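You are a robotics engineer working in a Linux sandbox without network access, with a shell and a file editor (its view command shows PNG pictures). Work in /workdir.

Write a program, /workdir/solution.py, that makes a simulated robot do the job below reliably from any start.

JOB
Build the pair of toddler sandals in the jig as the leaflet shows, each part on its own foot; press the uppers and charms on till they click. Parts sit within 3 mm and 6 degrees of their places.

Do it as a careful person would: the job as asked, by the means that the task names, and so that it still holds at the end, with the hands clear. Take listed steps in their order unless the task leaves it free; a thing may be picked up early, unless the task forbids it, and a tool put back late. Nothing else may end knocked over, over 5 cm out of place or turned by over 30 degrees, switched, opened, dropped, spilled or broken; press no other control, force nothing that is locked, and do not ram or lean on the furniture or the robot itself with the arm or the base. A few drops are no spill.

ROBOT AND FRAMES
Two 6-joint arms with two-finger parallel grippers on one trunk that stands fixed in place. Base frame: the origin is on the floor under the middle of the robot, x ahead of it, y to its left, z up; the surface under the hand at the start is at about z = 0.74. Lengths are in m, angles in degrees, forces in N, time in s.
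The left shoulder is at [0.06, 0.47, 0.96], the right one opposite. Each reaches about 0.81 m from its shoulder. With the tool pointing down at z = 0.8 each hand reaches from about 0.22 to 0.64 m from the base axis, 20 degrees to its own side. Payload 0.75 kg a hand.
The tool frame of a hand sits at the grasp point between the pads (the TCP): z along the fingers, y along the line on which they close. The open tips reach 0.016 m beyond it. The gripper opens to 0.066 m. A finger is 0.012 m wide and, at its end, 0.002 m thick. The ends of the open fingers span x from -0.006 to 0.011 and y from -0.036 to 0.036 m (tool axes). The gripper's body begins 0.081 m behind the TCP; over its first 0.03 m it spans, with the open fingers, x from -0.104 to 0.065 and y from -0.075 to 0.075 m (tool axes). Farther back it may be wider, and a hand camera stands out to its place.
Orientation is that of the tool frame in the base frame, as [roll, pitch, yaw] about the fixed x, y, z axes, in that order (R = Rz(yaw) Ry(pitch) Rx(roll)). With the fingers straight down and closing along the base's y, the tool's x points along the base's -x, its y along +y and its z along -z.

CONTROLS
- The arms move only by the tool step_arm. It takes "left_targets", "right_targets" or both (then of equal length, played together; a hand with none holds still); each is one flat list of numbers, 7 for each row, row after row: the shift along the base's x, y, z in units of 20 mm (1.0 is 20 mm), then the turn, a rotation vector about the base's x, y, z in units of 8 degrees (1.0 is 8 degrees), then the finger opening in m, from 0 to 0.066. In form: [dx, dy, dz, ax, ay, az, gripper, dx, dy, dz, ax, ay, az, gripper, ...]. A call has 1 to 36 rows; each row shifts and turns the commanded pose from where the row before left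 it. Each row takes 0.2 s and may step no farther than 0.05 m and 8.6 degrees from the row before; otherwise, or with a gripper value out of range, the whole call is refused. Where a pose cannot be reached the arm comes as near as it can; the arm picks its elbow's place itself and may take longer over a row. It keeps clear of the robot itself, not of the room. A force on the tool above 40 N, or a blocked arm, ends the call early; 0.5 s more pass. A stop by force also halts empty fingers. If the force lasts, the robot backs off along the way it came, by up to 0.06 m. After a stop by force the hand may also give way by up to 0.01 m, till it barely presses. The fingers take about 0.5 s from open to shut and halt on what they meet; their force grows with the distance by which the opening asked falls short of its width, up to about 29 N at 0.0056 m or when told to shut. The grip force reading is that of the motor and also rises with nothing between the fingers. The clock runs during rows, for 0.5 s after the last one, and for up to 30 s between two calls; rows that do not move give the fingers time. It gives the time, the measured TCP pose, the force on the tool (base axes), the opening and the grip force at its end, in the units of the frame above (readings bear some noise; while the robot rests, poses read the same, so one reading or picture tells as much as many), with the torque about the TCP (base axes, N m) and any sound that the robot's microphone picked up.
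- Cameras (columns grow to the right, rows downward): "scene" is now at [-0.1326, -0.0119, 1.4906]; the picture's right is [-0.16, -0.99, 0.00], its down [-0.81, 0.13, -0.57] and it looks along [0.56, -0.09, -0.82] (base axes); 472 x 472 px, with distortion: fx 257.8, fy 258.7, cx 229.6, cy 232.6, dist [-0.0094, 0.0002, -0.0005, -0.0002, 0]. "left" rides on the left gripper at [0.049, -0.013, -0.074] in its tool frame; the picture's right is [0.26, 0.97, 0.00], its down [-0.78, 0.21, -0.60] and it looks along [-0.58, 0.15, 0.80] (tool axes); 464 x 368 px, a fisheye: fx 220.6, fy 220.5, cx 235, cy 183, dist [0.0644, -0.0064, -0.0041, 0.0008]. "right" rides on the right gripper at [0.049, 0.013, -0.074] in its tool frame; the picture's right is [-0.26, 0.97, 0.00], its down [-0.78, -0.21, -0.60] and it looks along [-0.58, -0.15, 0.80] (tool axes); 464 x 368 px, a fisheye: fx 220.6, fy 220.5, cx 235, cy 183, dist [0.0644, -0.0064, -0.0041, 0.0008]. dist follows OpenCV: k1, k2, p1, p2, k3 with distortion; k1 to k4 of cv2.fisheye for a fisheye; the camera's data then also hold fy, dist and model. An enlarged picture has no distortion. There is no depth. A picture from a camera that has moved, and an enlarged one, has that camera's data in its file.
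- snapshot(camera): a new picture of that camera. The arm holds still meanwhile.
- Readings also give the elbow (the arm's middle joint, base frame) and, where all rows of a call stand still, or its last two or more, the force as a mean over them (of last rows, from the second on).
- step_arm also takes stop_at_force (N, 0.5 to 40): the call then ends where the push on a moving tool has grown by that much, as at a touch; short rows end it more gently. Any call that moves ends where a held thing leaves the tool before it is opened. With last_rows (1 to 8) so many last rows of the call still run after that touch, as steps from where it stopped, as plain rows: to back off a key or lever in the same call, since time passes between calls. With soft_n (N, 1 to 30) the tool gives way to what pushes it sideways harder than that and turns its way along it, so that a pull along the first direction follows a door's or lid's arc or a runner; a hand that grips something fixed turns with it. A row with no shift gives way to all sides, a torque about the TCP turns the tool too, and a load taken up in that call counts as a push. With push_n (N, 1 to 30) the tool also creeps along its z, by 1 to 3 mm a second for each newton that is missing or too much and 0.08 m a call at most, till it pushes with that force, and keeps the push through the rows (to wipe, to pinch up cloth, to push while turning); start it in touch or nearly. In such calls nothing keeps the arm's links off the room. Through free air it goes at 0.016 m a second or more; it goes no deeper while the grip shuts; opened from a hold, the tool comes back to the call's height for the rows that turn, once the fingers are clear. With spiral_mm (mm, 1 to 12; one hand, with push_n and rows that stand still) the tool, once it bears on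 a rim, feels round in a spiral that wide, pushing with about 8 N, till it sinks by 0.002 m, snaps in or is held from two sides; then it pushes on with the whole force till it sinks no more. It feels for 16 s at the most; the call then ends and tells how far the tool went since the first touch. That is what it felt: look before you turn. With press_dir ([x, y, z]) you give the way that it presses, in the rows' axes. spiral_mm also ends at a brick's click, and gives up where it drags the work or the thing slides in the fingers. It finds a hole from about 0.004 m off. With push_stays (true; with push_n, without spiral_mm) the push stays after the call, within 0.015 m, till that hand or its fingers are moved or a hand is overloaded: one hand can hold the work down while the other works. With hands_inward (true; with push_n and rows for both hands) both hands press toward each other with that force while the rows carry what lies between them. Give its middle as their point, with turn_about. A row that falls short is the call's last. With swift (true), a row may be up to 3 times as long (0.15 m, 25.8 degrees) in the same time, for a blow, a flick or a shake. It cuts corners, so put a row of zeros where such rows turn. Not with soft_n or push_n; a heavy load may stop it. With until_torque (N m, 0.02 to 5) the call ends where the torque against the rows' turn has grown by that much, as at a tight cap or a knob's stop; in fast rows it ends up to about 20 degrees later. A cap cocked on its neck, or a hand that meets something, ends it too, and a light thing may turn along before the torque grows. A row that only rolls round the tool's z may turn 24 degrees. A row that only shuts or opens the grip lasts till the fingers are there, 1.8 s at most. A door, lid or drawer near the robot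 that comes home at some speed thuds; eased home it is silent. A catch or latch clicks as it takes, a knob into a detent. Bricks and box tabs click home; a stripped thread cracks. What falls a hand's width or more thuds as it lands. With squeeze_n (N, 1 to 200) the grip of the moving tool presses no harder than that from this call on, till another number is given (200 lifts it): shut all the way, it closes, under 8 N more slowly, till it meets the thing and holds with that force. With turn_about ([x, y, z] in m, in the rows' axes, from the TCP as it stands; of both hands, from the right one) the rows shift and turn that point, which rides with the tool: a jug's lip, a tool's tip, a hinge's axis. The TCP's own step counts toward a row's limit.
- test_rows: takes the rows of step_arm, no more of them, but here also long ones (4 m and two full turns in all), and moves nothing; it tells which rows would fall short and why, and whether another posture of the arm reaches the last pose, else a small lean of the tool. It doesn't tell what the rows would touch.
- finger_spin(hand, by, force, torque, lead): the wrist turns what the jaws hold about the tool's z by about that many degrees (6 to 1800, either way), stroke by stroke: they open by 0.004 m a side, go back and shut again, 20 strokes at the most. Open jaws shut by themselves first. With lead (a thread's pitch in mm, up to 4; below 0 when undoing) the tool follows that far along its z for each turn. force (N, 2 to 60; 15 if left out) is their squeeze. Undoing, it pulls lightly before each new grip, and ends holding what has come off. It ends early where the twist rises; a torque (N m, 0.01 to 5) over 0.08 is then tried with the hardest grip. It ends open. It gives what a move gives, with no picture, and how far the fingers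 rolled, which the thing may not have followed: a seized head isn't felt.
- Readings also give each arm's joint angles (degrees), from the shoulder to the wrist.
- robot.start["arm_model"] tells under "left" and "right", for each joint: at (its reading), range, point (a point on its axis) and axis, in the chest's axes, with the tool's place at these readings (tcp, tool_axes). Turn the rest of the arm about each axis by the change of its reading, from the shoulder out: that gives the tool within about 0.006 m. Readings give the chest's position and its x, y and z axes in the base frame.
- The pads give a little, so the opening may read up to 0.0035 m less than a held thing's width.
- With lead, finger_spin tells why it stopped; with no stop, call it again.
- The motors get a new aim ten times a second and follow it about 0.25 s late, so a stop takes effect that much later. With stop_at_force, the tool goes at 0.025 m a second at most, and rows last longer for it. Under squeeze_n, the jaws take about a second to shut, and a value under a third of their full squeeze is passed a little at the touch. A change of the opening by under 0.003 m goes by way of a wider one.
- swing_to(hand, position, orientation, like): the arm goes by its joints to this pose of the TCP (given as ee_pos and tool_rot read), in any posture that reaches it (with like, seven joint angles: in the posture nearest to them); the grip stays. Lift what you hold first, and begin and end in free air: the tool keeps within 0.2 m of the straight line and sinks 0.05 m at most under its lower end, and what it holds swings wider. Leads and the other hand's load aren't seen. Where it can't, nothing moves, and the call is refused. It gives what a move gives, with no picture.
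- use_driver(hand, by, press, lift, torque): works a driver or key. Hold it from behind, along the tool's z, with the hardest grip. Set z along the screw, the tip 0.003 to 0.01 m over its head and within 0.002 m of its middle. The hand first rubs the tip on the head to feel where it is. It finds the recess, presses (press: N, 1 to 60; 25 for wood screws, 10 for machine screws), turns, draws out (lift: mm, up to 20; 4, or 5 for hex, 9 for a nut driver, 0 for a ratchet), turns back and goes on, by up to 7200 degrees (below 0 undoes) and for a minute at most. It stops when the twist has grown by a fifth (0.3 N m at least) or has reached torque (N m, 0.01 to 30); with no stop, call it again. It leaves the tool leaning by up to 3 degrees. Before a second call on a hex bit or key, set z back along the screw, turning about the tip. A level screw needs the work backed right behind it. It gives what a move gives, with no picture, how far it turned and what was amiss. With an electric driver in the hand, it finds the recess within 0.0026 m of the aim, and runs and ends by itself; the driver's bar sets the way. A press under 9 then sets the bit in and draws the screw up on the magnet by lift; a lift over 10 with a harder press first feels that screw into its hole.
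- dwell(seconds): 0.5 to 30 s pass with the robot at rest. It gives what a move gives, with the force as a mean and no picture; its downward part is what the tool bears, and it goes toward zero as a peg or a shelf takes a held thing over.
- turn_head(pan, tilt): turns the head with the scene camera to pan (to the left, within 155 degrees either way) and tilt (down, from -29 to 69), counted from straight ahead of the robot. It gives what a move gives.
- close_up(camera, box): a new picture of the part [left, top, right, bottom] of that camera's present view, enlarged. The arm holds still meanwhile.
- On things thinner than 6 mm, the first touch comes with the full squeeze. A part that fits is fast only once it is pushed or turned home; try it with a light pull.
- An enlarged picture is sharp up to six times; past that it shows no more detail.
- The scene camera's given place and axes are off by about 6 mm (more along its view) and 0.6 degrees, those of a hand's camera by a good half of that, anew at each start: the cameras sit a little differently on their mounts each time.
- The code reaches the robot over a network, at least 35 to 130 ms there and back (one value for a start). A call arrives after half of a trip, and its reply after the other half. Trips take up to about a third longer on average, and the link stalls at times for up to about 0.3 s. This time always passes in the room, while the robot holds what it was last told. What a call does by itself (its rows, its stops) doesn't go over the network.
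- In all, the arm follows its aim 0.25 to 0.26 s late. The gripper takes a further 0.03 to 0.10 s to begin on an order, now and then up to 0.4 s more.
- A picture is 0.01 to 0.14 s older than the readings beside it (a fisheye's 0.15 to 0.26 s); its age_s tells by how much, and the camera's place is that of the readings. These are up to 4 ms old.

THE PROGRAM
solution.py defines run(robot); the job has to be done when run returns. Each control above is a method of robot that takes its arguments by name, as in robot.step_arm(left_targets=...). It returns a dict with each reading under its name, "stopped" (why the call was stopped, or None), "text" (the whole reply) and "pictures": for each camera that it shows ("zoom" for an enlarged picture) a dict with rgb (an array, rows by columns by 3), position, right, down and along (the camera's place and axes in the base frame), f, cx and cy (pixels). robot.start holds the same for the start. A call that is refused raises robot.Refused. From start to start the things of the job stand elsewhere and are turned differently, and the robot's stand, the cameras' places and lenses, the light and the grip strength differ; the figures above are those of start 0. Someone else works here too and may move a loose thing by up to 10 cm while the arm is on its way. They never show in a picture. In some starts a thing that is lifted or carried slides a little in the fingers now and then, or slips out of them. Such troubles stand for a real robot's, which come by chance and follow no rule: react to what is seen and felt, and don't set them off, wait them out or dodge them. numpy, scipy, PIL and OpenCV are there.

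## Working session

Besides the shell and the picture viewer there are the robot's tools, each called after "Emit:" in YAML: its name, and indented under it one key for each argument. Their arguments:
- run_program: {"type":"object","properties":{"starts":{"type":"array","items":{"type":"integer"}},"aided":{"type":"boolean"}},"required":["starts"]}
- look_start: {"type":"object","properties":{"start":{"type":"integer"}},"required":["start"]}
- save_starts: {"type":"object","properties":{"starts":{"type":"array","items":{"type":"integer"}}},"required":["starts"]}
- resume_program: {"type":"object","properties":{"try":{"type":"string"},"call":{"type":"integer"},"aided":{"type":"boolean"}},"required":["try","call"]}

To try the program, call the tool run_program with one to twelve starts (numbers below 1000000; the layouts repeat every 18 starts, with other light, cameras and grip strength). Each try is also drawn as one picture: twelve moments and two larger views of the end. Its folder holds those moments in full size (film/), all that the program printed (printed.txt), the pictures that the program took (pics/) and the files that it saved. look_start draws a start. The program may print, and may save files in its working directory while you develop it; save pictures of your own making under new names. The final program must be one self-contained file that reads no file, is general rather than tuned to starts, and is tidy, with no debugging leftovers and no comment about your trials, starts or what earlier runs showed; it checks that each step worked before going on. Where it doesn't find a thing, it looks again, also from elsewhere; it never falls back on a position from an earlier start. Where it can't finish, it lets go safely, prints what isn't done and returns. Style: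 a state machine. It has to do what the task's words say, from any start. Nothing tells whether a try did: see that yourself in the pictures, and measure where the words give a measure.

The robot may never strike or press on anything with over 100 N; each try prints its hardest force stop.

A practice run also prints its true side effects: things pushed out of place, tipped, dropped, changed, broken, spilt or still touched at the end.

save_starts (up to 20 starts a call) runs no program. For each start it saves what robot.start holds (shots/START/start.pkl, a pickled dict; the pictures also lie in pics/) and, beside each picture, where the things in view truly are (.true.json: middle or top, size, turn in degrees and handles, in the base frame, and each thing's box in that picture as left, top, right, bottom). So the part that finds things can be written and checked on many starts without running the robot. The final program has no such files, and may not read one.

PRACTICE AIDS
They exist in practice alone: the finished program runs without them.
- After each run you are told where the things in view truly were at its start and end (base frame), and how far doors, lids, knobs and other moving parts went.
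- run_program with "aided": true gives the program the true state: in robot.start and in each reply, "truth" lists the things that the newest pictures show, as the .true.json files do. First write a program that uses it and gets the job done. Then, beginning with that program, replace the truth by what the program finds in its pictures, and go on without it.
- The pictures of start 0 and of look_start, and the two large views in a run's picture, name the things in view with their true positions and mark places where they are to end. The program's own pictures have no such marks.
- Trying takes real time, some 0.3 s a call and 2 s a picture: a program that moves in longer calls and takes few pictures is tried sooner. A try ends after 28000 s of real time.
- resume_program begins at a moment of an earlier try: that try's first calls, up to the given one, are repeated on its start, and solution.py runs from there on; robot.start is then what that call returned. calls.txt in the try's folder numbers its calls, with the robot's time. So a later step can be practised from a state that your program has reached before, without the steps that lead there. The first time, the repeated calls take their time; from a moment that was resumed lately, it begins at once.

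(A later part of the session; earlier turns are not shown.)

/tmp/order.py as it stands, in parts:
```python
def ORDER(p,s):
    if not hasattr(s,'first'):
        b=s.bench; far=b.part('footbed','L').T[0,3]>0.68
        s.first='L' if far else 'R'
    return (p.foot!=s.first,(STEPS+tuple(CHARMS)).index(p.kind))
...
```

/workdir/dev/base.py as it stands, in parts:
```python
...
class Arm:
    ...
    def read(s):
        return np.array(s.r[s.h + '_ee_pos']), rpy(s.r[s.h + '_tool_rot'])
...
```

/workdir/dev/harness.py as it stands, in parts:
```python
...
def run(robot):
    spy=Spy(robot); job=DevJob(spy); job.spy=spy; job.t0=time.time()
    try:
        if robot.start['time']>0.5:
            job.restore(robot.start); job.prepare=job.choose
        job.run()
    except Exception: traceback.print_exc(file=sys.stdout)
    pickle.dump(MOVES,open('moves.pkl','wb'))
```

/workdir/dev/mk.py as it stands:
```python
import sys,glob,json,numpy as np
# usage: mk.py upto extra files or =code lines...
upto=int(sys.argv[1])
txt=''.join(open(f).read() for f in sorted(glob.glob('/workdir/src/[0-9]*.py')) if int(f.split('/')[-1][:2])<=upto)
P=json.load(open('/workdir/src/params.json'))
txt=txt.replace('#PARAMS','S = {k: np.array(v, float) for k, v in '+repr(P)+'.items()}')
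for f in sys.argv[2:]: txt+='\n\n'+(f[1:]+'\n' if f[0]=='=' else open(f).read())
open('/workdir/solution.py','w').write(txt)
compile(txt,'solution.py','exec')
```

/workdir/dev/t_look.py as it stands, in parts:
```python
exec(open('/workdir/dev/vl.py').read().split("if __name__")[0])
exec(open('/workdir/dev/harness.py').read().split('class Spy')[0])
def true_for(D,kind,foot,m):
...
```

Emit:
run_program:
  starts: [6,1,0,3]
  aided: true

```text
start 6: the program ran to its end; ended at 60 s after 51 calls; force stops 0; side effects: none; picture: runs/014_start6/film.png
truly, at the start (base frame, m): left outsole middle [0.549, 0.179, 0.755], turned -98.0 degrees; left midsole middle [0.551, -0.299, 0.744], turned -80.0 degrees; left footbed middle [0.738, 0.354, 0.744], turned 146.0 degrees; heel cushion middle [0.348, -0.238, 0.744], turned -119.0 degrees; ball cushion middle [0.386, -0.009, 0.744], turned 163.0 degrees; right outsole middle [0.698, -0.435, 0.755], turned 104.0 degrees; right midsole middle [0.433, 0.325, 0.744], turned -92.0 degrees; right footbed middle [0.56, -0.204, 0.744], turned -88.0 degrees; heel cushion middle [0.411, -0.486, 0.744], turned -43.0 degrees; ball cushion middle [0.386, -0.105, 0.744], turned -106.0 degrees; left toe cap middle [0.366, -0.337, 0.757], turned -139.0 degrees; clover charm middle [0.369, -0.182, 0.744], turned 91.0 degrees; left instep strap middle [0.392, 0.068, 0.762], turned 46.0 degrees; star charm middle [0.39, 0.135, 0.744], turned 7.0 degrees; left heel cup middle [0.418, -0.239, 0.76], turned 100.0 degrees; right toe cap middle [0.5, 0.434, 0.757], turned 174.0 degrees
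truly, at the end (base frame, m): left outsole middle [0.549, 0.179, 0.755], turned -98.0 degrees; left midsole middle [0.551, -0.299, 0.744], turned -80.0 degrees; left footbed middle [0.738, 0.354, 0.744], turned 146.0 degrees; heel cushion middle [0.348, -0.238, 0.744], turned -119.0 degrees; ball cushion middle [0.386, -0.009, 0.744], turned 163.0 degrees; right outsole middle [0.698, -0.435, 0.755], turned 104.0 degrees; right midsole middle [0.433, 0.325, 0.744], turned -92.0 degrees; right footbed middle [0.56, -0.204, 0.744], turned -88.0 degrees; heel cushion middle [0.411, -0.486, 0.744], turned -43.0 degrees; ball cushion middle [0.386, -0.105, 0.744], turned -106.0 degrees; left toe cap middle [0.366, -0.337, 0.757], turned -139.0 degrees; clover charm middle [0.369, -0.182, 0.744], turned 91.0 degrees; left instep strap middle [0.392, 0.068, 0.762], turned 46.0 degrees; star charm middle [0.39, 0.135, 0.744], turned 7.0 degrees; left heel cup middle [0.418, -0.239, 0.76], turned 100.0 degrees; right toe cap middle [0.5, 0.434, 0.757], turned 174.0 degrees
calibrate left 0.066 0.9547038327526133 [ 1.57 -1.32  1.15 -0.05  0.05  0.25]
calibrate left 0.0115 0.9222222222222223 [ 1.79 -1.2   1.12  0.03 -0.06  0.28]
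calibrate right 0.066 0.9230769230769231 [ 0.9   1.07 -0.04 -0.24 -0.12 -0.42]
calibrate right 0.0117 0.8888888888888888 [ 0.53  1.15 -0.07 -0.17  0.07 -0.47]
[44 39s 84r] look#0 left blur 28.6 d [ 1.3  -0.6   0.83  1.19 -0.6   1.67] Ljig:0.90/514 Louts:1.00/73 Lstra:0.59/66 Lstar:0.67/15
[46 45s 89r] look#1 left blur 4.3 d [ 0.85 -0.51  0.36 -0.2  -0.28  0.22] Ljig:0.95/457 Louts:1.00/86 Rmids:0.82/108 Lball:0.73/26 Lstar:0.75/20
[49 53s 97r] look#2 right blur 28.4 d [-2.91  6.73  0.23 -0.33 -1.1  -1.03] Ljig:0.84/509 Lmids:0.98/66 Rball:0.83/24 Rfoot:0.81/84 Lheel:0.74/50 Rhear:1.00/17
[51 59s 102r] look#3 right blur 4.2 d [ 0.87  1.57 -0.21  0.28 -0.06 -0.12] Ljig:0.87/498 Lmids:1.00/37 Lball:0.68/25 Rball:0.62/13 Rfoot:0.97/60 Lheel:0.73/64 Lstra:0.48/122 Lclov:0.76/17 Rhear:1.00/14
Traceback (most recent call last):
  File "solution.py", line 2034, in run
    job.run()
    ~~~~~~~^^
  File "solution.py", line 1615, in run
    state = state()
  File "solution.py", line 2047, in _c
    return _choose(s)
  File "solution.py", line 2026, in choose
    if ORDER: s.bench.parts.sort(key=lambda p:ORDER(p,s))
              ~~~~~~~~~~~~~~~~~~^^^^^^^^^^^^^^^^^^^^^^^^^
  File "solution.py", line 2026, in <lambda>
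    if ORDER: s.bench.parts.sort(key=lambda p:ORDER(p,s))
                                              ~~~~~^^^^^
  File "solution.py", line 2041, in ORDER
    b=s.bench; far=b.part('footbed','L').T[0,3]>0.68
                   ~~~~~~^^^^^^^^^^^^^^^
  File "solution.py", line 935, in part
    return next(p for p in self.parts if (p.kind, p.foot) == (kind, foot))
StopIteration

start 1: the program ran to its end; ended at 57 s after 51 calls; force stops 0; side effects: none; picture: runs/014_start1/film.png
truly, at the start (base frame, m): left outsole middle [0.54, 0.175, 0.755], turned -90.0 degrees; left midsole middle [0.582, -0.308, 0.744], turned -109.0 degrees; left footbed middle [0.705, 0.406, 0.744], turned -160.0 degrees; heel cushion middle [0.432, 0.253, 0.744], turned 126.0 degrees; ball cushion middle [0.418, 0.143, 0.744], turned 52.0 degrees; right outsole middle [0.569, -0.432, 0.755], turned 95.0 degrees; right midsole middle [0.612, 0.269, 0.744], turned -88.0 degrees; right footbed middle [0.525, -0.181, 0.744], turned -96.0 degrees; heel cushion middle [0.332, -0.329, 0.744], turned -171.0 degrees; ball cushion middle [0.356, -0.154, 0.744], turned -59.0 degrees; left toe cap middle [0.389, -0.269, 0.757], turned -93.0 degrees; clover charm middle [0.359, -0.425, 0.744], turned 4.0 degrees; left instep strap middle [0.3, 0.097, 0.762], turned -126.0 degrees; star charm middle [0.45, 0.448, 0.744], turned -146.0 degrees; left heel cup middle [0.35, -0.064, 0.76], turned -38.0 degrees; right toe cap middle [0.392, 0.341, 0.757], turned 50.0 degrees
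truly, at the end (base frame, m): left outsole middle [0.54, 0.175, 0.755], turned -90.0 degrees; left midsole middle [0.582, -0.308, 0.744], turned -109.0 degrees; left footbed middle [0.705, 0.406, 0.744], turned -160.0 degrees; heel cushion middle [0.432, 0.253, 0.744], turned 126.0 degrees; ball cushion middle [0.418, 0.143, 0.744], turned 52.0 degrees; right outsole middle [0.569, -0.432, 0.755], turned 95.0 degrees; right midsole middle [0.612, 0.269, 0.744], turned -88.0 degrees; right footbed middle [0.525, -0.181, 0.744], turned -96.0 degrees; heel cushion middle [0.332, -0.329, 0.744], turned -171.0 degrees; ball cushion middle [0.356, -0.154, 0.744], turned -59.0 degrees; left toe cap middle [0.389, -0.269, 0.757], turned -93.0 degrees; clover charm middle [0.359, -0.425, 0.744], turned 4.0 degrees; left instep strap middle [0.3, 0.097, 0.762], turned -126.0 degrees; star charm middle [0.45, 0.448, 0.744], turned -146.0 degrees; left heel cup middle [0.35, -0.064, 0.76], turned -38.0 degrees; right toe cap middle [0.392, 0.341, 0.757], turned 50.0 degrees
calibrate left 0.0659 0.9306569343065694 [ 2.34  1.82  7.71 -0.14  0.28 -0.  ]
calibrate left 0.0122 0.930939226519337 [ 2.34  1.86  7.55 -0.09  0.31  0.  ]
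calibrate right 0.0659 0.9391891891891891 [ 1.29 -0.61 -6.36  0.29 -0.17  0.02]
calibrate right 0.0116 0.8907563025210085 [ 0.81 -0.42 -6.45  0.43  0.07 -0.05]
[44 36s 75r] look#0 left blur 27.3 d [ 0.13  1.63 -1.27  0.77  2.36 -0.39] Ljig:0.92/524 Louts:0.99/92 Rball:1.00/20 Lstra:0.69/70
[46 42s 82r] look#1 left blur 4.3 d [-0.81 -0.66 -0.17  0.5  -0.11 -0.08] Ljig:0.96/453 Louts:1.00/59 Rball:0.78/27 Lheel:0.26/19 Lheel:0.66/65 Lstra:0.74/19
[49 50s 90r] look#2 right blur 27.3 d [ 2.83  3.52  3.16  0.15 -1.14  0.91] Ljig:0.94/526 Lball:0.91/23 Rfoot:0.97/117 Lheel:0.58/64
[51 56s 96r] look#3 right blur 4.3 d [ 1.04  0.14  0.27  0.51 -0.14 -0.12] Ljig:0.94/508 Lball:0.76/25 Rfoot:0.99/80 Ltoe :0.96/50 Lheel:0.43/23
Traceback (most recent call last):
  File "solution.py", line 2034, in run
    job.run()
    ~~~~~~~^^
  File "solution.py", line 1615, in run
    state = state()
  File "solution.py", line 2047, in _c
    return _choose(s)
  File "solution.py", line 2026, in choose
    if ORDER: s.bench.parts.sort(key=lambda p:ORDER(p,s))
              ~~~~~~~~~~~~~~~~~~^^^^^^^^^^^^^^^^^^^^^^^^^
  File "solution.py", line 2026, in <lambda>
    if ORDER: s.bench.parts.sort(key=lambda p:ORDER(p,s))
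                                              ~~~~~^^^^^
  File "solution.py", line 2041, in ORDER
    b=s.bench; far=b.part('footbed','L').T[0,3]>0.68
                   ~~~~~~^^^^^^^^^^^^^^^
  File "solution.py", line 935, in part
    return next(p for p in self.parts if (p.kind, p.foot) == (kind, foot))
StopIteration

start 0: the program ran to its end; ended at 58 s after 53 calls; force stops 0; side effects: none; picture: runs/014_start0/film.png
truly, at the start (base frame, m): left outsole middle [0.469, 0.074, 0.755], turned -89.0 degrees; left midsole middle [0.458, -0.425, 0.744], turned -94.0 degrees; left footbed middle [0.44, 0.287, 0.744], turned -90.0 degrees; heel cushion middle [0.453, 0.195, 0.744], turned 61.0 degrees; ball cushion middle [0.297, -0.048, 0.744], turned -149.0 degrees; right outsole middle [0.365, -0.563, 0.755], turned -19.0 degrees; right midsole middle [0.615, 0.168, 0.744], turned 86.0 degrees; right footbed middle [0.48, -0.295, 0.744], turned -92.0 degrees; heel cushion middle [0.351, -0.284, 0.744], turned -2.0 degrees; ball cushion middle [0.311, 0.011, 0.744], turned 110.0 degrees; left toe cap middle [0.316, -0.428, 0.757], turned -82.0 degrees; clover charm middle [0.264, -0.447, 0.744], turned 156.0 degrees; left instep strap middle [0.371, 0.41, 0.762], turned 98.0 degrees; star charm middle [0.264, 0.147, 0.744], turned -43.0 degrees; left heel cup middle [0.29, -0.292, 0.76], turned 110.0 degrees; right toe cap middle [0.276, 0.229, 0.757], turned 2.0 degrees
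truly, at the end (base frame, m): left outsole middle [0.469, 0.074, 0.755], turned -89.0 degrees; left midsole middle [0.458, -0.425, 0.744], turned -94.0 degrees; left footbed middle [0.44, 0.287, 0.744], turned -90.0 degrees; heel cushion middle [0.453, 0.195, 0.744], turned 61.0 degrees; ball cushion middle [0.297, -0.048, 0.744], turned -149.0 degrees; right outsole middle [0.365, -0.563, 0.755], turned -19.0 degrees; right midsole middle [0.615, 0.168, 0.744], turned 86.0 degrees; right footbed middle [0.48, -0.295, 0.744], turned -92.0 degrees; heel cushion middle [0.351, -0.284, 0.744], turned -2.0 degrees; ball cushion middle [0.311, 0.011, 0.744], turned 110.0 degrees; left toe cap middle [0.316, -0.428, 0.757], turned -82.0 degrees; clover charm middle [0.264, -0.447, 0.744], turned 156.0 degrees; left instep strap middle [0.371, 0.41, 0.762], turned 98.0 degrees; star charm middle [0.264, 0.147, 0.744], turned -43.0 degrees; left heel cup middle [0.29, -0.292, 0.76], turned 110.0 degrees; right toe cap middle [0.276, 0.229, 0.757], turned 2.0 degrees
calibrate left 0.066 0.9653979238754326 [ 2.26 -0.29  1.26  0.13  0.08 -0.08]
calibrate left 0.0116 0.8419618528610354 [ 2.46 -0.2   1.23  0.19 -0.01 -0.05]
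calibrate right 0.066 0.974910394265233 [ 3.94 -0.23  5.91 -0.22  0.27  0.22]
calibrate right 0.0121 0.9210526315789473 [ 3.37 -0.08  5.75 -0.14  0.58  0.13]
[46 38s 82r] look#0 left blur 26.9 d [ 6.76 -5.51  3.21  0.95 -0.84  0.98] Ljig:0.87/504 Louts:0.93/117 Lball:0.96/23 Rheel:0.52/62 Rflow:0.00/20
[48 44s 88r] look#1 left blur 4.3 d [ 1.15 -1.89 -0.26 -0.14  0.04  0.09] Ljig:0.92/339 Louts:0.98/119 Rmids:0.98/43 Rball:0.70/27 Lfoot:0.53/32 Rheel:0.56/82 Lstar:0.69/16 Rflow:0.22/23
[51 52s 95r] look#2 right blur 25.9 d [ 6.92  3.53 -0.66  0.11  1.61 -1.71] Ljig:0.93/563 Louts:0.97/97 Rfoot:0.86/63 Lheel:0.79/63 Rhear:1.00/16
[53 58s 102r] look#3 right blur 4.4 d [ 0.27  0.65  0.18  0.28 -0.36 -0.01] Ljig:0.91/586 Rball:0.72/25 Rheel:0.95/20 Rfoot:0.82/22 Lheel:0.90/68 Rhear:0.88/17
Traceback (most recent call last):
  File "solution.py", line 2034, in run
    job.run()
    ~~~~~~~^^
  File "solution.py", line 1615, in run
    state = state()
  File "solution.py", line 2047, in _c
    return _choose(s)
  File "solution.py", line 2026, in choose
    if ORDER: s.bench.parts.sort(key=lambda p:ORDER(p,s))
              ~~~~~~~~~~~~~~~~~~^^^^^^^^^^^^^^^^^^^^^^^^^
  File "solution.py", line 2026, in <lambda>
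    if ORDER: s.bench.parts.sort(key=lambda p:ORDER(p,s))
                                              ~~~~~^^^^^
  File "solution.py", line 2041, in ORDER
    b=s.bench; far=b.part('footbed','L').T[0,3]>0.68
                   ~~~~~~^^^^^^^^^^^^^^^
  File "solution.py", line 935, in part
    return next(p for p in self.parts if (p.kind, p.foot) == (kind, foot))
StopIteration

start 3: the program ran to its end; ended at 57 s after 53 calls; force stops 0; side effects: none; picture: runs/014_start3/film.png
truly, at the start (base frame, m): left outsole middle [0.526, 0.121, 0.755], turned -96.0 degrees; left midsole middle [0.535, -0.332, 0.744], turned -88.0 degrees; left footbed middle [0.568, 0.361, 0.744], turned 176.0 degrees; heel cushion middle [0.345, -0.022, 0.744], turned 101.0 degrees; ball cushion middle [0.351, 0.039, 0.744], turned -179.0 degrees; right outsole middle [0.608, -0.463, 0.755], turned -67.0 degrees; right midsole middle [0.522, 0.228, 0.744], turned -93.0 degrees; right footbed middle [0.533, -0.249, 0.744], turned -91.0 degrees; heel cushion middle [0.304, -0.111, 0.744], turned -126.0 degrees; ball cushion middle [0.308, 0.114, 0.744], turned -113.0 degrees; left toe cap middle [0.342, -0.444, 0.757], turned -167.0 degrees; clover charm middle [0.36, -0.09, 0.744], turned -134.0 degrees; left instep strap middle [0.328, 0.451, 0.762], turned 125.0 degrees; star charm middle [0.288, -0.043, 0.744], turned -147.0 degrees; left heel cup middle [0.39, -0.274, 0.76], turned 179.0 degrees; right toe cap middle [0.38, 0.22, 0.757], turned -94.0 degrees
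truly, at the end (base frame, m): left outsole middle [0.526, 0.121, 0.755], turned -96.0 degrees; left midsole middle [0.535, -0.332, 0.744], turned -88.0 degrees; left footbed middle [0.568, 0.361, 0.744], turned 176.0 degrees; heel cushion middle [0.345, -0.022, 0.744], turned 101.0 degrees; ball cushion middle [0.351, 0.039, 0.744], turned -179.0 degrees; right outsole middle [0.608, -0.463, 0.755], turned -67.0 degrees; right midsole middle [0.522, 0.228, 0.744], turned -93.0 degrees; right footbed middle [0.533, -0.249, 0.744], turned -91.0 degrees; heel cushion middle [0.304, -0.111, 0.744], turned -126.0 degrees; ball cushion middle [0.308, 0.114, 0.744], turned -113.0 degrees; left toe cap middle [0.342, -0.444, 0.757], turned -167.0 degrees; clover charm middle [0.36, -0.09, 0.744], turned -134.0 degrees; left instep strap middle [0.328, 0.451, 0.762], turned 125.0 degrees; star charm middle [0.288, -0.043, 0.744], turned -147.0 degrees; left heel cup middle [0.39, -0.274, 0.76], turned 179.0 degrees; right toe cap middle [0.38, 0.22, 0.757], turned -94.0 degrees
calibrate left 0.0659 0.9387755102040817 [-0.32 -2.71 -1.46  0.21  0.27 -0.01]
calibrate left 0.0115 0.9348441926345609 [-0.11 -2.64 -1.49  0.27  0.17  0.02]
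calibrate right 0.0659 0.9297658862876255 [ 1.11 -0.07 -5.39  0.02  0.07 -0.06]
calibrate right 0.0115 0.9060773480662984 [ 0.54  0.15 -5.47  0.17  0.37 -0.14]
[46 36s 82r] look#0 left blur 27.5 d [ 2.09  6.26 -2.03 -0.26  1.53  1.57] Ljig:0.82/497 Louts:0.98/93 Rmids:0.99/100 Lball:0.74/23 Rtoe :0.94/16 Rheel:0.48/64
[48 42s 88r] look#1 left blur 4.3 d [ 0.29 -0.81 -0.08  0.24  0.1  -0.02] Ljig:0.90/416 Louts:1.00/87 Rmids:1.00/17 Rball:0.74/23 Rheel:0.04/23 Rtoe :0.78/55 Rheel:0.66/76
[51 50s 95r] look#2 right blur 26.8 d [-0.83  1.25 -1.57  0.07  0.85  1.48] Ljig:0.92/529 Lmids:0.98/96 Rfoot:0.98/97 Lheel:0.58/12 Lclov:0.71/14
[53 57s 101r] look#3 right blur 4.4 d [-0.36 -0.12  0.21  0.14 -0.37  0.13] Ljig:0.93/556 Rheel:0.64/22 Rfoot:0.93/42 Lheel:0.83/71
Traceback (most recent call last):
  File "solution.py", line 2034, in run
    job.run()
    ~~~~~~~^^
  File "solution.py", line 1615, in run
    state = state()
  File "solution.py", line 2047, in _c
    return _choose(s)
  File "solution.py", line 2026, in choose
    if ORDER: s.bench.parts.sort(key=lambda p:ORDER(p,s))
              ~~~~~~~~~~~~~~~~~~^^^^^^^^^^^^^^^^^^^^^^^^^
  File "solution.py", line 2026, in <lambda>
    if ORDER: s.bench.parts.sort(key=lambda p:ORDER(p,s))
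                                              ~~~~~^^^^^
  File "solution.py", line 2041, in ORDER
    b=s.bench; far=b.part('footbed','L').T[0,3]>0.68
                   ~~~~~~^^^^^^^^^^^^^^^
  File "solution.py", line 935, in part
    return next(p for p in self.parts if (p.kind, p.foot) == (kind, foot))
StopIteration
```

```bash
cd /workdir; python3 - <<'EOF'
f='/workdir/dev/harness.py'
s=open(f).read()
s=s.replace("if ORDER: s.bench.parts.sort(key=lambda p:ORDER(p,s))","if ORDER: s.bench.parts=sorted(s.bench.parts,key=lambda p:ORDER(p,s))")
s=s.replace('''    try:
        if robot.start['time']''','''    out=sys.stdout; sys.stdout=open('log.txt','w',buffering=1)
    try:
        if robot.start['time']''')
s=s.replace('''    except Exception: traceback.print_exc(file=sys.stdout)
''','''    except Exception: traceback.print_exc(file=sys.stdout); traceback.print_exc(file=out,limit=-3)
    sys.stdout=out; print(open('log.txt').read().strip().split('\\n')[-1][:300])
''')
open(f,'w').write(s)
EOF
python3 dev/mk.py 99 dev/harness.py /tmp/order.py; cp /tmp/order.py dev/order.py; tail -22 solution.py
```

```text
def run(robot):
    spy=Spy(robot); job=DevJob(spy); job.spy=spy; job.t0=time.time()
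    out=sys.stdout; sys.stdout=open('log.txt','w',buffering=1)
    try:
        if robot.start['time']>0.5:
            job.restore(robot.start); job.prepare=job.choose
        job.run()
    except Exception: traceback.print_exc(file=sys.stdout); traceback.print_exc(file=out,limit=-3)
    sys.stdout=out; print(open('log.txt').read().strip().split('\n')[-1][:300])
    pickle.dump(MOVES,open('moves.pkl','wb'))


def ORDER(p,s):
    if not hasattr(s,'first'):
        b=s.bench; far=b.part('footbed','L').T[0,3]>0.68
        s.first='L' if far else 'R'
    return (p.foot!=s.first,(STEPS+tuple(CHARMS)).index(p.kind))
_choose=DevJob.choose
def _c(s):
    if hasattr(s,'first') and all(p.state=='placed' for p in s.bench.parts if p.foot==s.first): s.dump(); return s.finish
    return _choose(s)
DevJob.choose=_c
```

Emit:
run_program:
  starts: [6,1,0,3]
  aided: true

```text
start 6: the program ran to its end; ended at 658 s after 466 calls; force stops 0; side effects: none; picture: runs/015_start6/film.png
truly, at the start (base frame, m): left outsole middle [0.549, 0.179, 0.755], turned -98.0 degrees; left midsole middle [0.551, -0.299, 0.744], turned -80.0 degrees; left footbed middle [0.738, 0.354, 0.744], turned 146.0 degrees; heel cushion middle [0.348, -0.238, 0.744], turned -119.0 degrees; ball cushion middle [0.386, -0.009, 0.744], turned 163.0 degrees; right outsole middle [0.698, -0.435, 0.755], turned 104.0 degrees; right midsole middle [0.433, 0.325, 0.744], turned -92.0 degrees; right footbed middle [0.56, -0.204, 0.744], turned -88.0 degrees; heel cushion middle [0.411, -0.486, 0.744], turned -43.0 degrees; ball cushion middle [0.386, -0.105, 0.744], turned -106.0 degrees; left toe cap middle [0.366, -0.337, 0.757], turned -139.0 degrees; clover charm middle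 [0.369, -0.182, 0.744], turned 91.0 degrees; left instep strap middle [0.392, 0.068, 0.762], turned 46.0 degrees; star charm middle [0.39, 0.135, 0.744], turned 7.0 degrees; left heel cup middle [0.418, -0.239, 0.76], turned 100.0 degrees; right toe cap middle [0.5, 0.434, 0.757], turned 174.0 degrees
truly, at the end (base frame, m): left outsole middle [0.561, 0.046, 0.765], turned -91.0 degrees; left midsole middle [0.561, 0.046, 0.762], turned -91.0 degrees; left footbed middle [0.563, 0.045, 0.784], turned -91.0 degrees; heel cushion middle [0.348, -0.238, 0.744], turned -119.0 degrees; ball cushion middle [0.386, -0.009, 0.744], turned 163.0 degrees; right outsole middle [0.698, -0.435, 0.755], turned 104.0 degrees; right midsole middle [0.433, 0.325, 0.744], turned -92.0 degrees; right footbed middle [0.56, -0.204, 0.744], turned -88.0 degrees; heel cushion middle [0.509, 0.048, 0.762], turned -92.0 degrees; left toe cap middle [0.367, -0.088, 0.757], turned -70.0 degrees; clover charm middle [0.369, -0.182, 0.744], turned 91.0 degrees; left instep strap middle [0.392, 0.068, 0.762], turned 46.0 degrees; star charm middle [0.39, 0.135, 0.744], turned 7.0 degrees; left heel cup middle [0.418, -0.239, 0.76], turned 100.0 degrees; right toe cap middle [0.5, 0.434, 0.757], turned 174.0 degrees; flower charm middle [0.334, 0.448, 0.744], turned 83.0 degrees
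not done: left toe cap, left heel cup, left strap, left clover, left star, right outsole, right midsole, right ball cushion, right heel cushion, right footbed, right toe cap, right heel cup, right strap, right flower, right heart

start 1: the program ran to its end; ended at 490 s after 358 calls; force stops 0; side effects: none; picture: runs/015_start1/film.png
truly, at the start (base frame, m): left outsole middle [0.54, 0.175, 0.755], turned -90.0 degrees; left midsole middle [0.582, -0.308, 0.744], turned -109.0 degrees; left footbed middle [0.705, 0.406, 0.744], turned -160.0 degrees; heel cushion middle [0.432, 0.253, 0.744], turned 126.0 degrees; ball cushion middle [0.418, 0.143, 0.744], turned 52.0 degrees; right outsole middle [0.569, -0.432, 0.755], turned 95.0 degrees; right midsole middle [0.612, 0.269, 0.744], turned -88.0 degrees; right footbed middle [0.525, -0.181, 0.744], turned -96.0 degrees; heel cushion middle [0.332, -0.329, 0.744], turned -171.0 degrees; ball cushion middle [0.356, -0.154, 0.744], turned -59.0 degrees; left toe cap middle [0.389, -0.269, 0.757], turned -93.0 degrees; clover charm middle [0.359, -0.425, 0.744], turned 4.0 degrees; left instep strap middle [0.3, 0.097, 0.762], turned -126.0 degrees; star charm middle [0.45, 0.448, 0.744], turned -146.0 degrees; left heel cup middle [0.35, -0.064, 0.76], turned -38.0 degrees; right toe cap middle [0.392, 0.341, 0.757], turned 50.0 degrees
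truly, at the end (base frame, m): left outsole middle [0.511, 0.047, 0.765], turned -90.0 degrees; left midsole middle [0.511, 0.047, 0.762], turned -90.0 degrees; left footbed middle [0.512, 0.046, 0.77], turned -90.0 degrees; ball cushion middle [0.418, 0.143, 0.744], turned 52.0 degrees; right outsole middle [0.569, -0.432, 0.755], turned 95.0 degrees; right midsole middle [0.612, 0.269, 0.744], turned -88.0 degrees; right footbed middle [0.525, -0.181, 0.744], turned -96.0 degrees; heel cushion middle [0.332, -0.329, 0.744], turned -171.0 degrees; left toe cap middle [0.39, -0.306, 0.757], turned -86.0 degrees; clover charm middle [0.359, -0.425, 0.744], turned 4.0 degrees; left instep strap middle [0.3, 0.097, 0.762], turned -126.0 degrees; left heel cup middle [0.35, -0.064, 0.76], turned -38.0 degrees; right toe cap middle [0.392, 0.341, 0.757], turned 50.0 degrees; right instep strap middle [0.399, -0.531, 0.762], turned 84.0 degrees; right heel cup middle [0.577, 0.387, 0.76], turned -18.0 degrees; charm pack middle [0.36, 0.815, 0.749], turned -6.0 degrees
not done: left toe cap, left heel cup, left strap, left clover, left star, right outsole, right midsole, right ball cushion, right heel cushion, right footbed, right toe cap, right heel cup, right strap, right flower, right heart

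start 0: the program ran to its end; ended at 542 s after 382 calls; force stops 0; side effects: none; picture: runs/015_start0/film.png
truly, at the start (base frame, m): left outsole middle [0.469, 0.074, 0.755], turned -89.0 degrees; left midsole middle [0.458, -0.425, 0.744], turned -94.0 degrees; left footbed middle [0.44, 0.287, 0.744], turned -90.0 degrees; heel cushion middle [0.453, 0.195, 0.744], turned 61.0 degrees; ball cushion middle [0.297, -0.048, 0.744], turned -149.0 degrees; right outsole middle [0.365, -0.563, 0.755], turned -19.0 degrees; right midsole middle [0.615, 0.168, 0.744], turned 86.0 degrees; right footbed middle [0.48, -0.295, 0.744], turned -92.0 degrees; heel cushion middle [0.351, -0.284, 0.744], turned -2.0 degrees; ball cushion middle [0.311, 0.011, 0.744], turned 110.0 degrees; left toe cap middle [0.316, -0.428, 0.757], turned -82.0 degrees; clover charm middle [0.264, -0.447, 0.744], turned 156.0 degrees; left instep strap middle [0.371, 0.41, 0.762], turned 98.0 degrees; star charm middle [0.264, 0.147, 0.744], turned -43.0 degrees; left heel cup middle [0.29, -0.292, 0.76], turned 110.0 degrees; right toe cap middle [0.276, 0.229, 0.757], turned 2.0 degrees
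truly, at the end (base frame, m): left outsole middle [0.469, 0.074, 0.755], turned -89.0 degrees; left midsole middle [0.458, -0.425, 0.744], turned -94.0 degrees; left footbed middle [0.44, 0.287, 0.744], turned -90.0 degrees; right outsole middle [0.46, -0.166, 0.765], turned -90.0 degrees; right midsole middle [0.46, -0.167, 0.762], turned -90.0 degrees; right footbed middle [0.461, -0.167, 0.77], turned -90.0 degrees; heel cushion middle [0.351, -0.284, 0.744], turned -2.0 degrees; ball cushion middle [0.311, 0.011, 0.744], turned 110.0 degrees; left toe cap middle [0.316, -0.428, 0.757], turned -82.0 degrees; clover charm middle [0.264, -0.447, 0.744], turned 156.0 degrees; left instep strap middle [0.371, 0.41, 0.762], turned 98.0 degrees; star charm middle [0.264, 0.147, 0.744], turned -43.0 degrees; left heel cup middle [0.29, -0.292, 0.76], turned 110.0 degrees; right toe cap middle [0.575, -0.134, 0.76], turned -29.0 degrees; flower charm middle [0.423, 0.011, 0.744], turned -118.0 degrees; right instep strap middle [0.466, -0.167, 0.797], turned -90.0 degrees
  r = _umath_linalg.det(a, signature=signature)
Traceback (most recent call last):
  File "scipy/spatial/transform/_rotation.pyx", line 1159, in scipy.spatial.transform._rotation.Rotation.from_matrix
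numpy.linalg.LinAlgError: SVD did not converge
numpy.linalg.LinAlgError: SVD did not converge

start 3: the program ran to its end; ended at 676 s after 476 calls; force stops 0; side effects: none; picture: runs/015_start3/film.png
truly, at the start (base frame, m): left outsole middle [0.526, 0.121, 0.755], turned -96.0 degrees; left midsole middle [0.535, -0.332, 0.744], turned -88.0 degrees; left footbed middle [0.568, 0.361, 0.744], turned 176.0 degrees; heel cushion middle [0.345, -0.022, 0.744], turned 101.0 degrees; ball cushion middle [0.351, 0.039, 0.744], turned -179.0 degrees; right outsole middle [0.608, -0.463, 0.755], turned -67.0 degrees; right midsole middle [0.522, 0.228, 0.744], turned -93.0 degrees; right footbed middle [0.533, -0.249, 0.744], turned -91.0 degrees; heel cushion middle [0.304, -0.111, 0.744], turned -126.0 degrees; ball cushion middle [0.308, 0.114, 0.744], turned -113.0 degrees; left toe cap middle [0.342, -0.444, 0.757], turned -167.0 degrees; clover charm middle [0.36, -0.09, 0.744], turned -134.0 degrees; left instep strap middle [0.328, 0.451, 0.762], turned 125.0 degrees; star charm middle [0.288, -0.043, 0.744], turned -147.0 degrees; left heel cup middle [0.39, -0.274, 0.76], turned 179.0 degrees; right toe cap middle [0.38, 0.22, 0.757], turned -94.0 degrees
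truly, at the end (base frame, m): left outsole middle [0.526, 0.121, 0.755], turned -96.0 degrees; left midsole middle [0.535, -0.332, 0.744], turned -88.0 degrees; left footbed middle [0.568, 0.361, 0.744], turned 176.0 degrees; heel cushion middle [0.345, -0.022, 0.744], turned 101.0 degrees; right outsole middle [0.51, -0.117, 0.765], turned -90.0 degrees; right midsole middle [0.51, -0.116, 0.762], turned -90.0 degrees; right footbed middle [0.509, -0.117, 0.77], turned -90.0 degrees; ball cushion middle [0.308, 0.114, 0.744], turned -113.0 degrees; left toe cap middle [0.342, -0.444, 0.757], turned -167.0 degrees; clover charm middle [0.36, -0.09, 0.744], turned -134.0 degrees; left instep strap middle [0.328, 0.451, 0.762], turned 125.0 degrees; star charm middle [0.288, -0.043, 0.744], turned -147.0 degrees; left heel cup middle [0.39, -0.274, 0.76], turned 179.0 degrees; right toe cap middle [0.57, -0.116, 0.791], turned -89.0 degrees; flower charm middle [0.278, 0.035, 0.744], turned -57.0 degrees; right instep strap middle [0.516, -0.117, 0.797], turned -90.0 degrees
not done: right flower, right heart, left outsole, left midsole, left ball cushion, left heel cushion, left footbed, left toe cap, left heel cup, left strap, left clover, left star
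```

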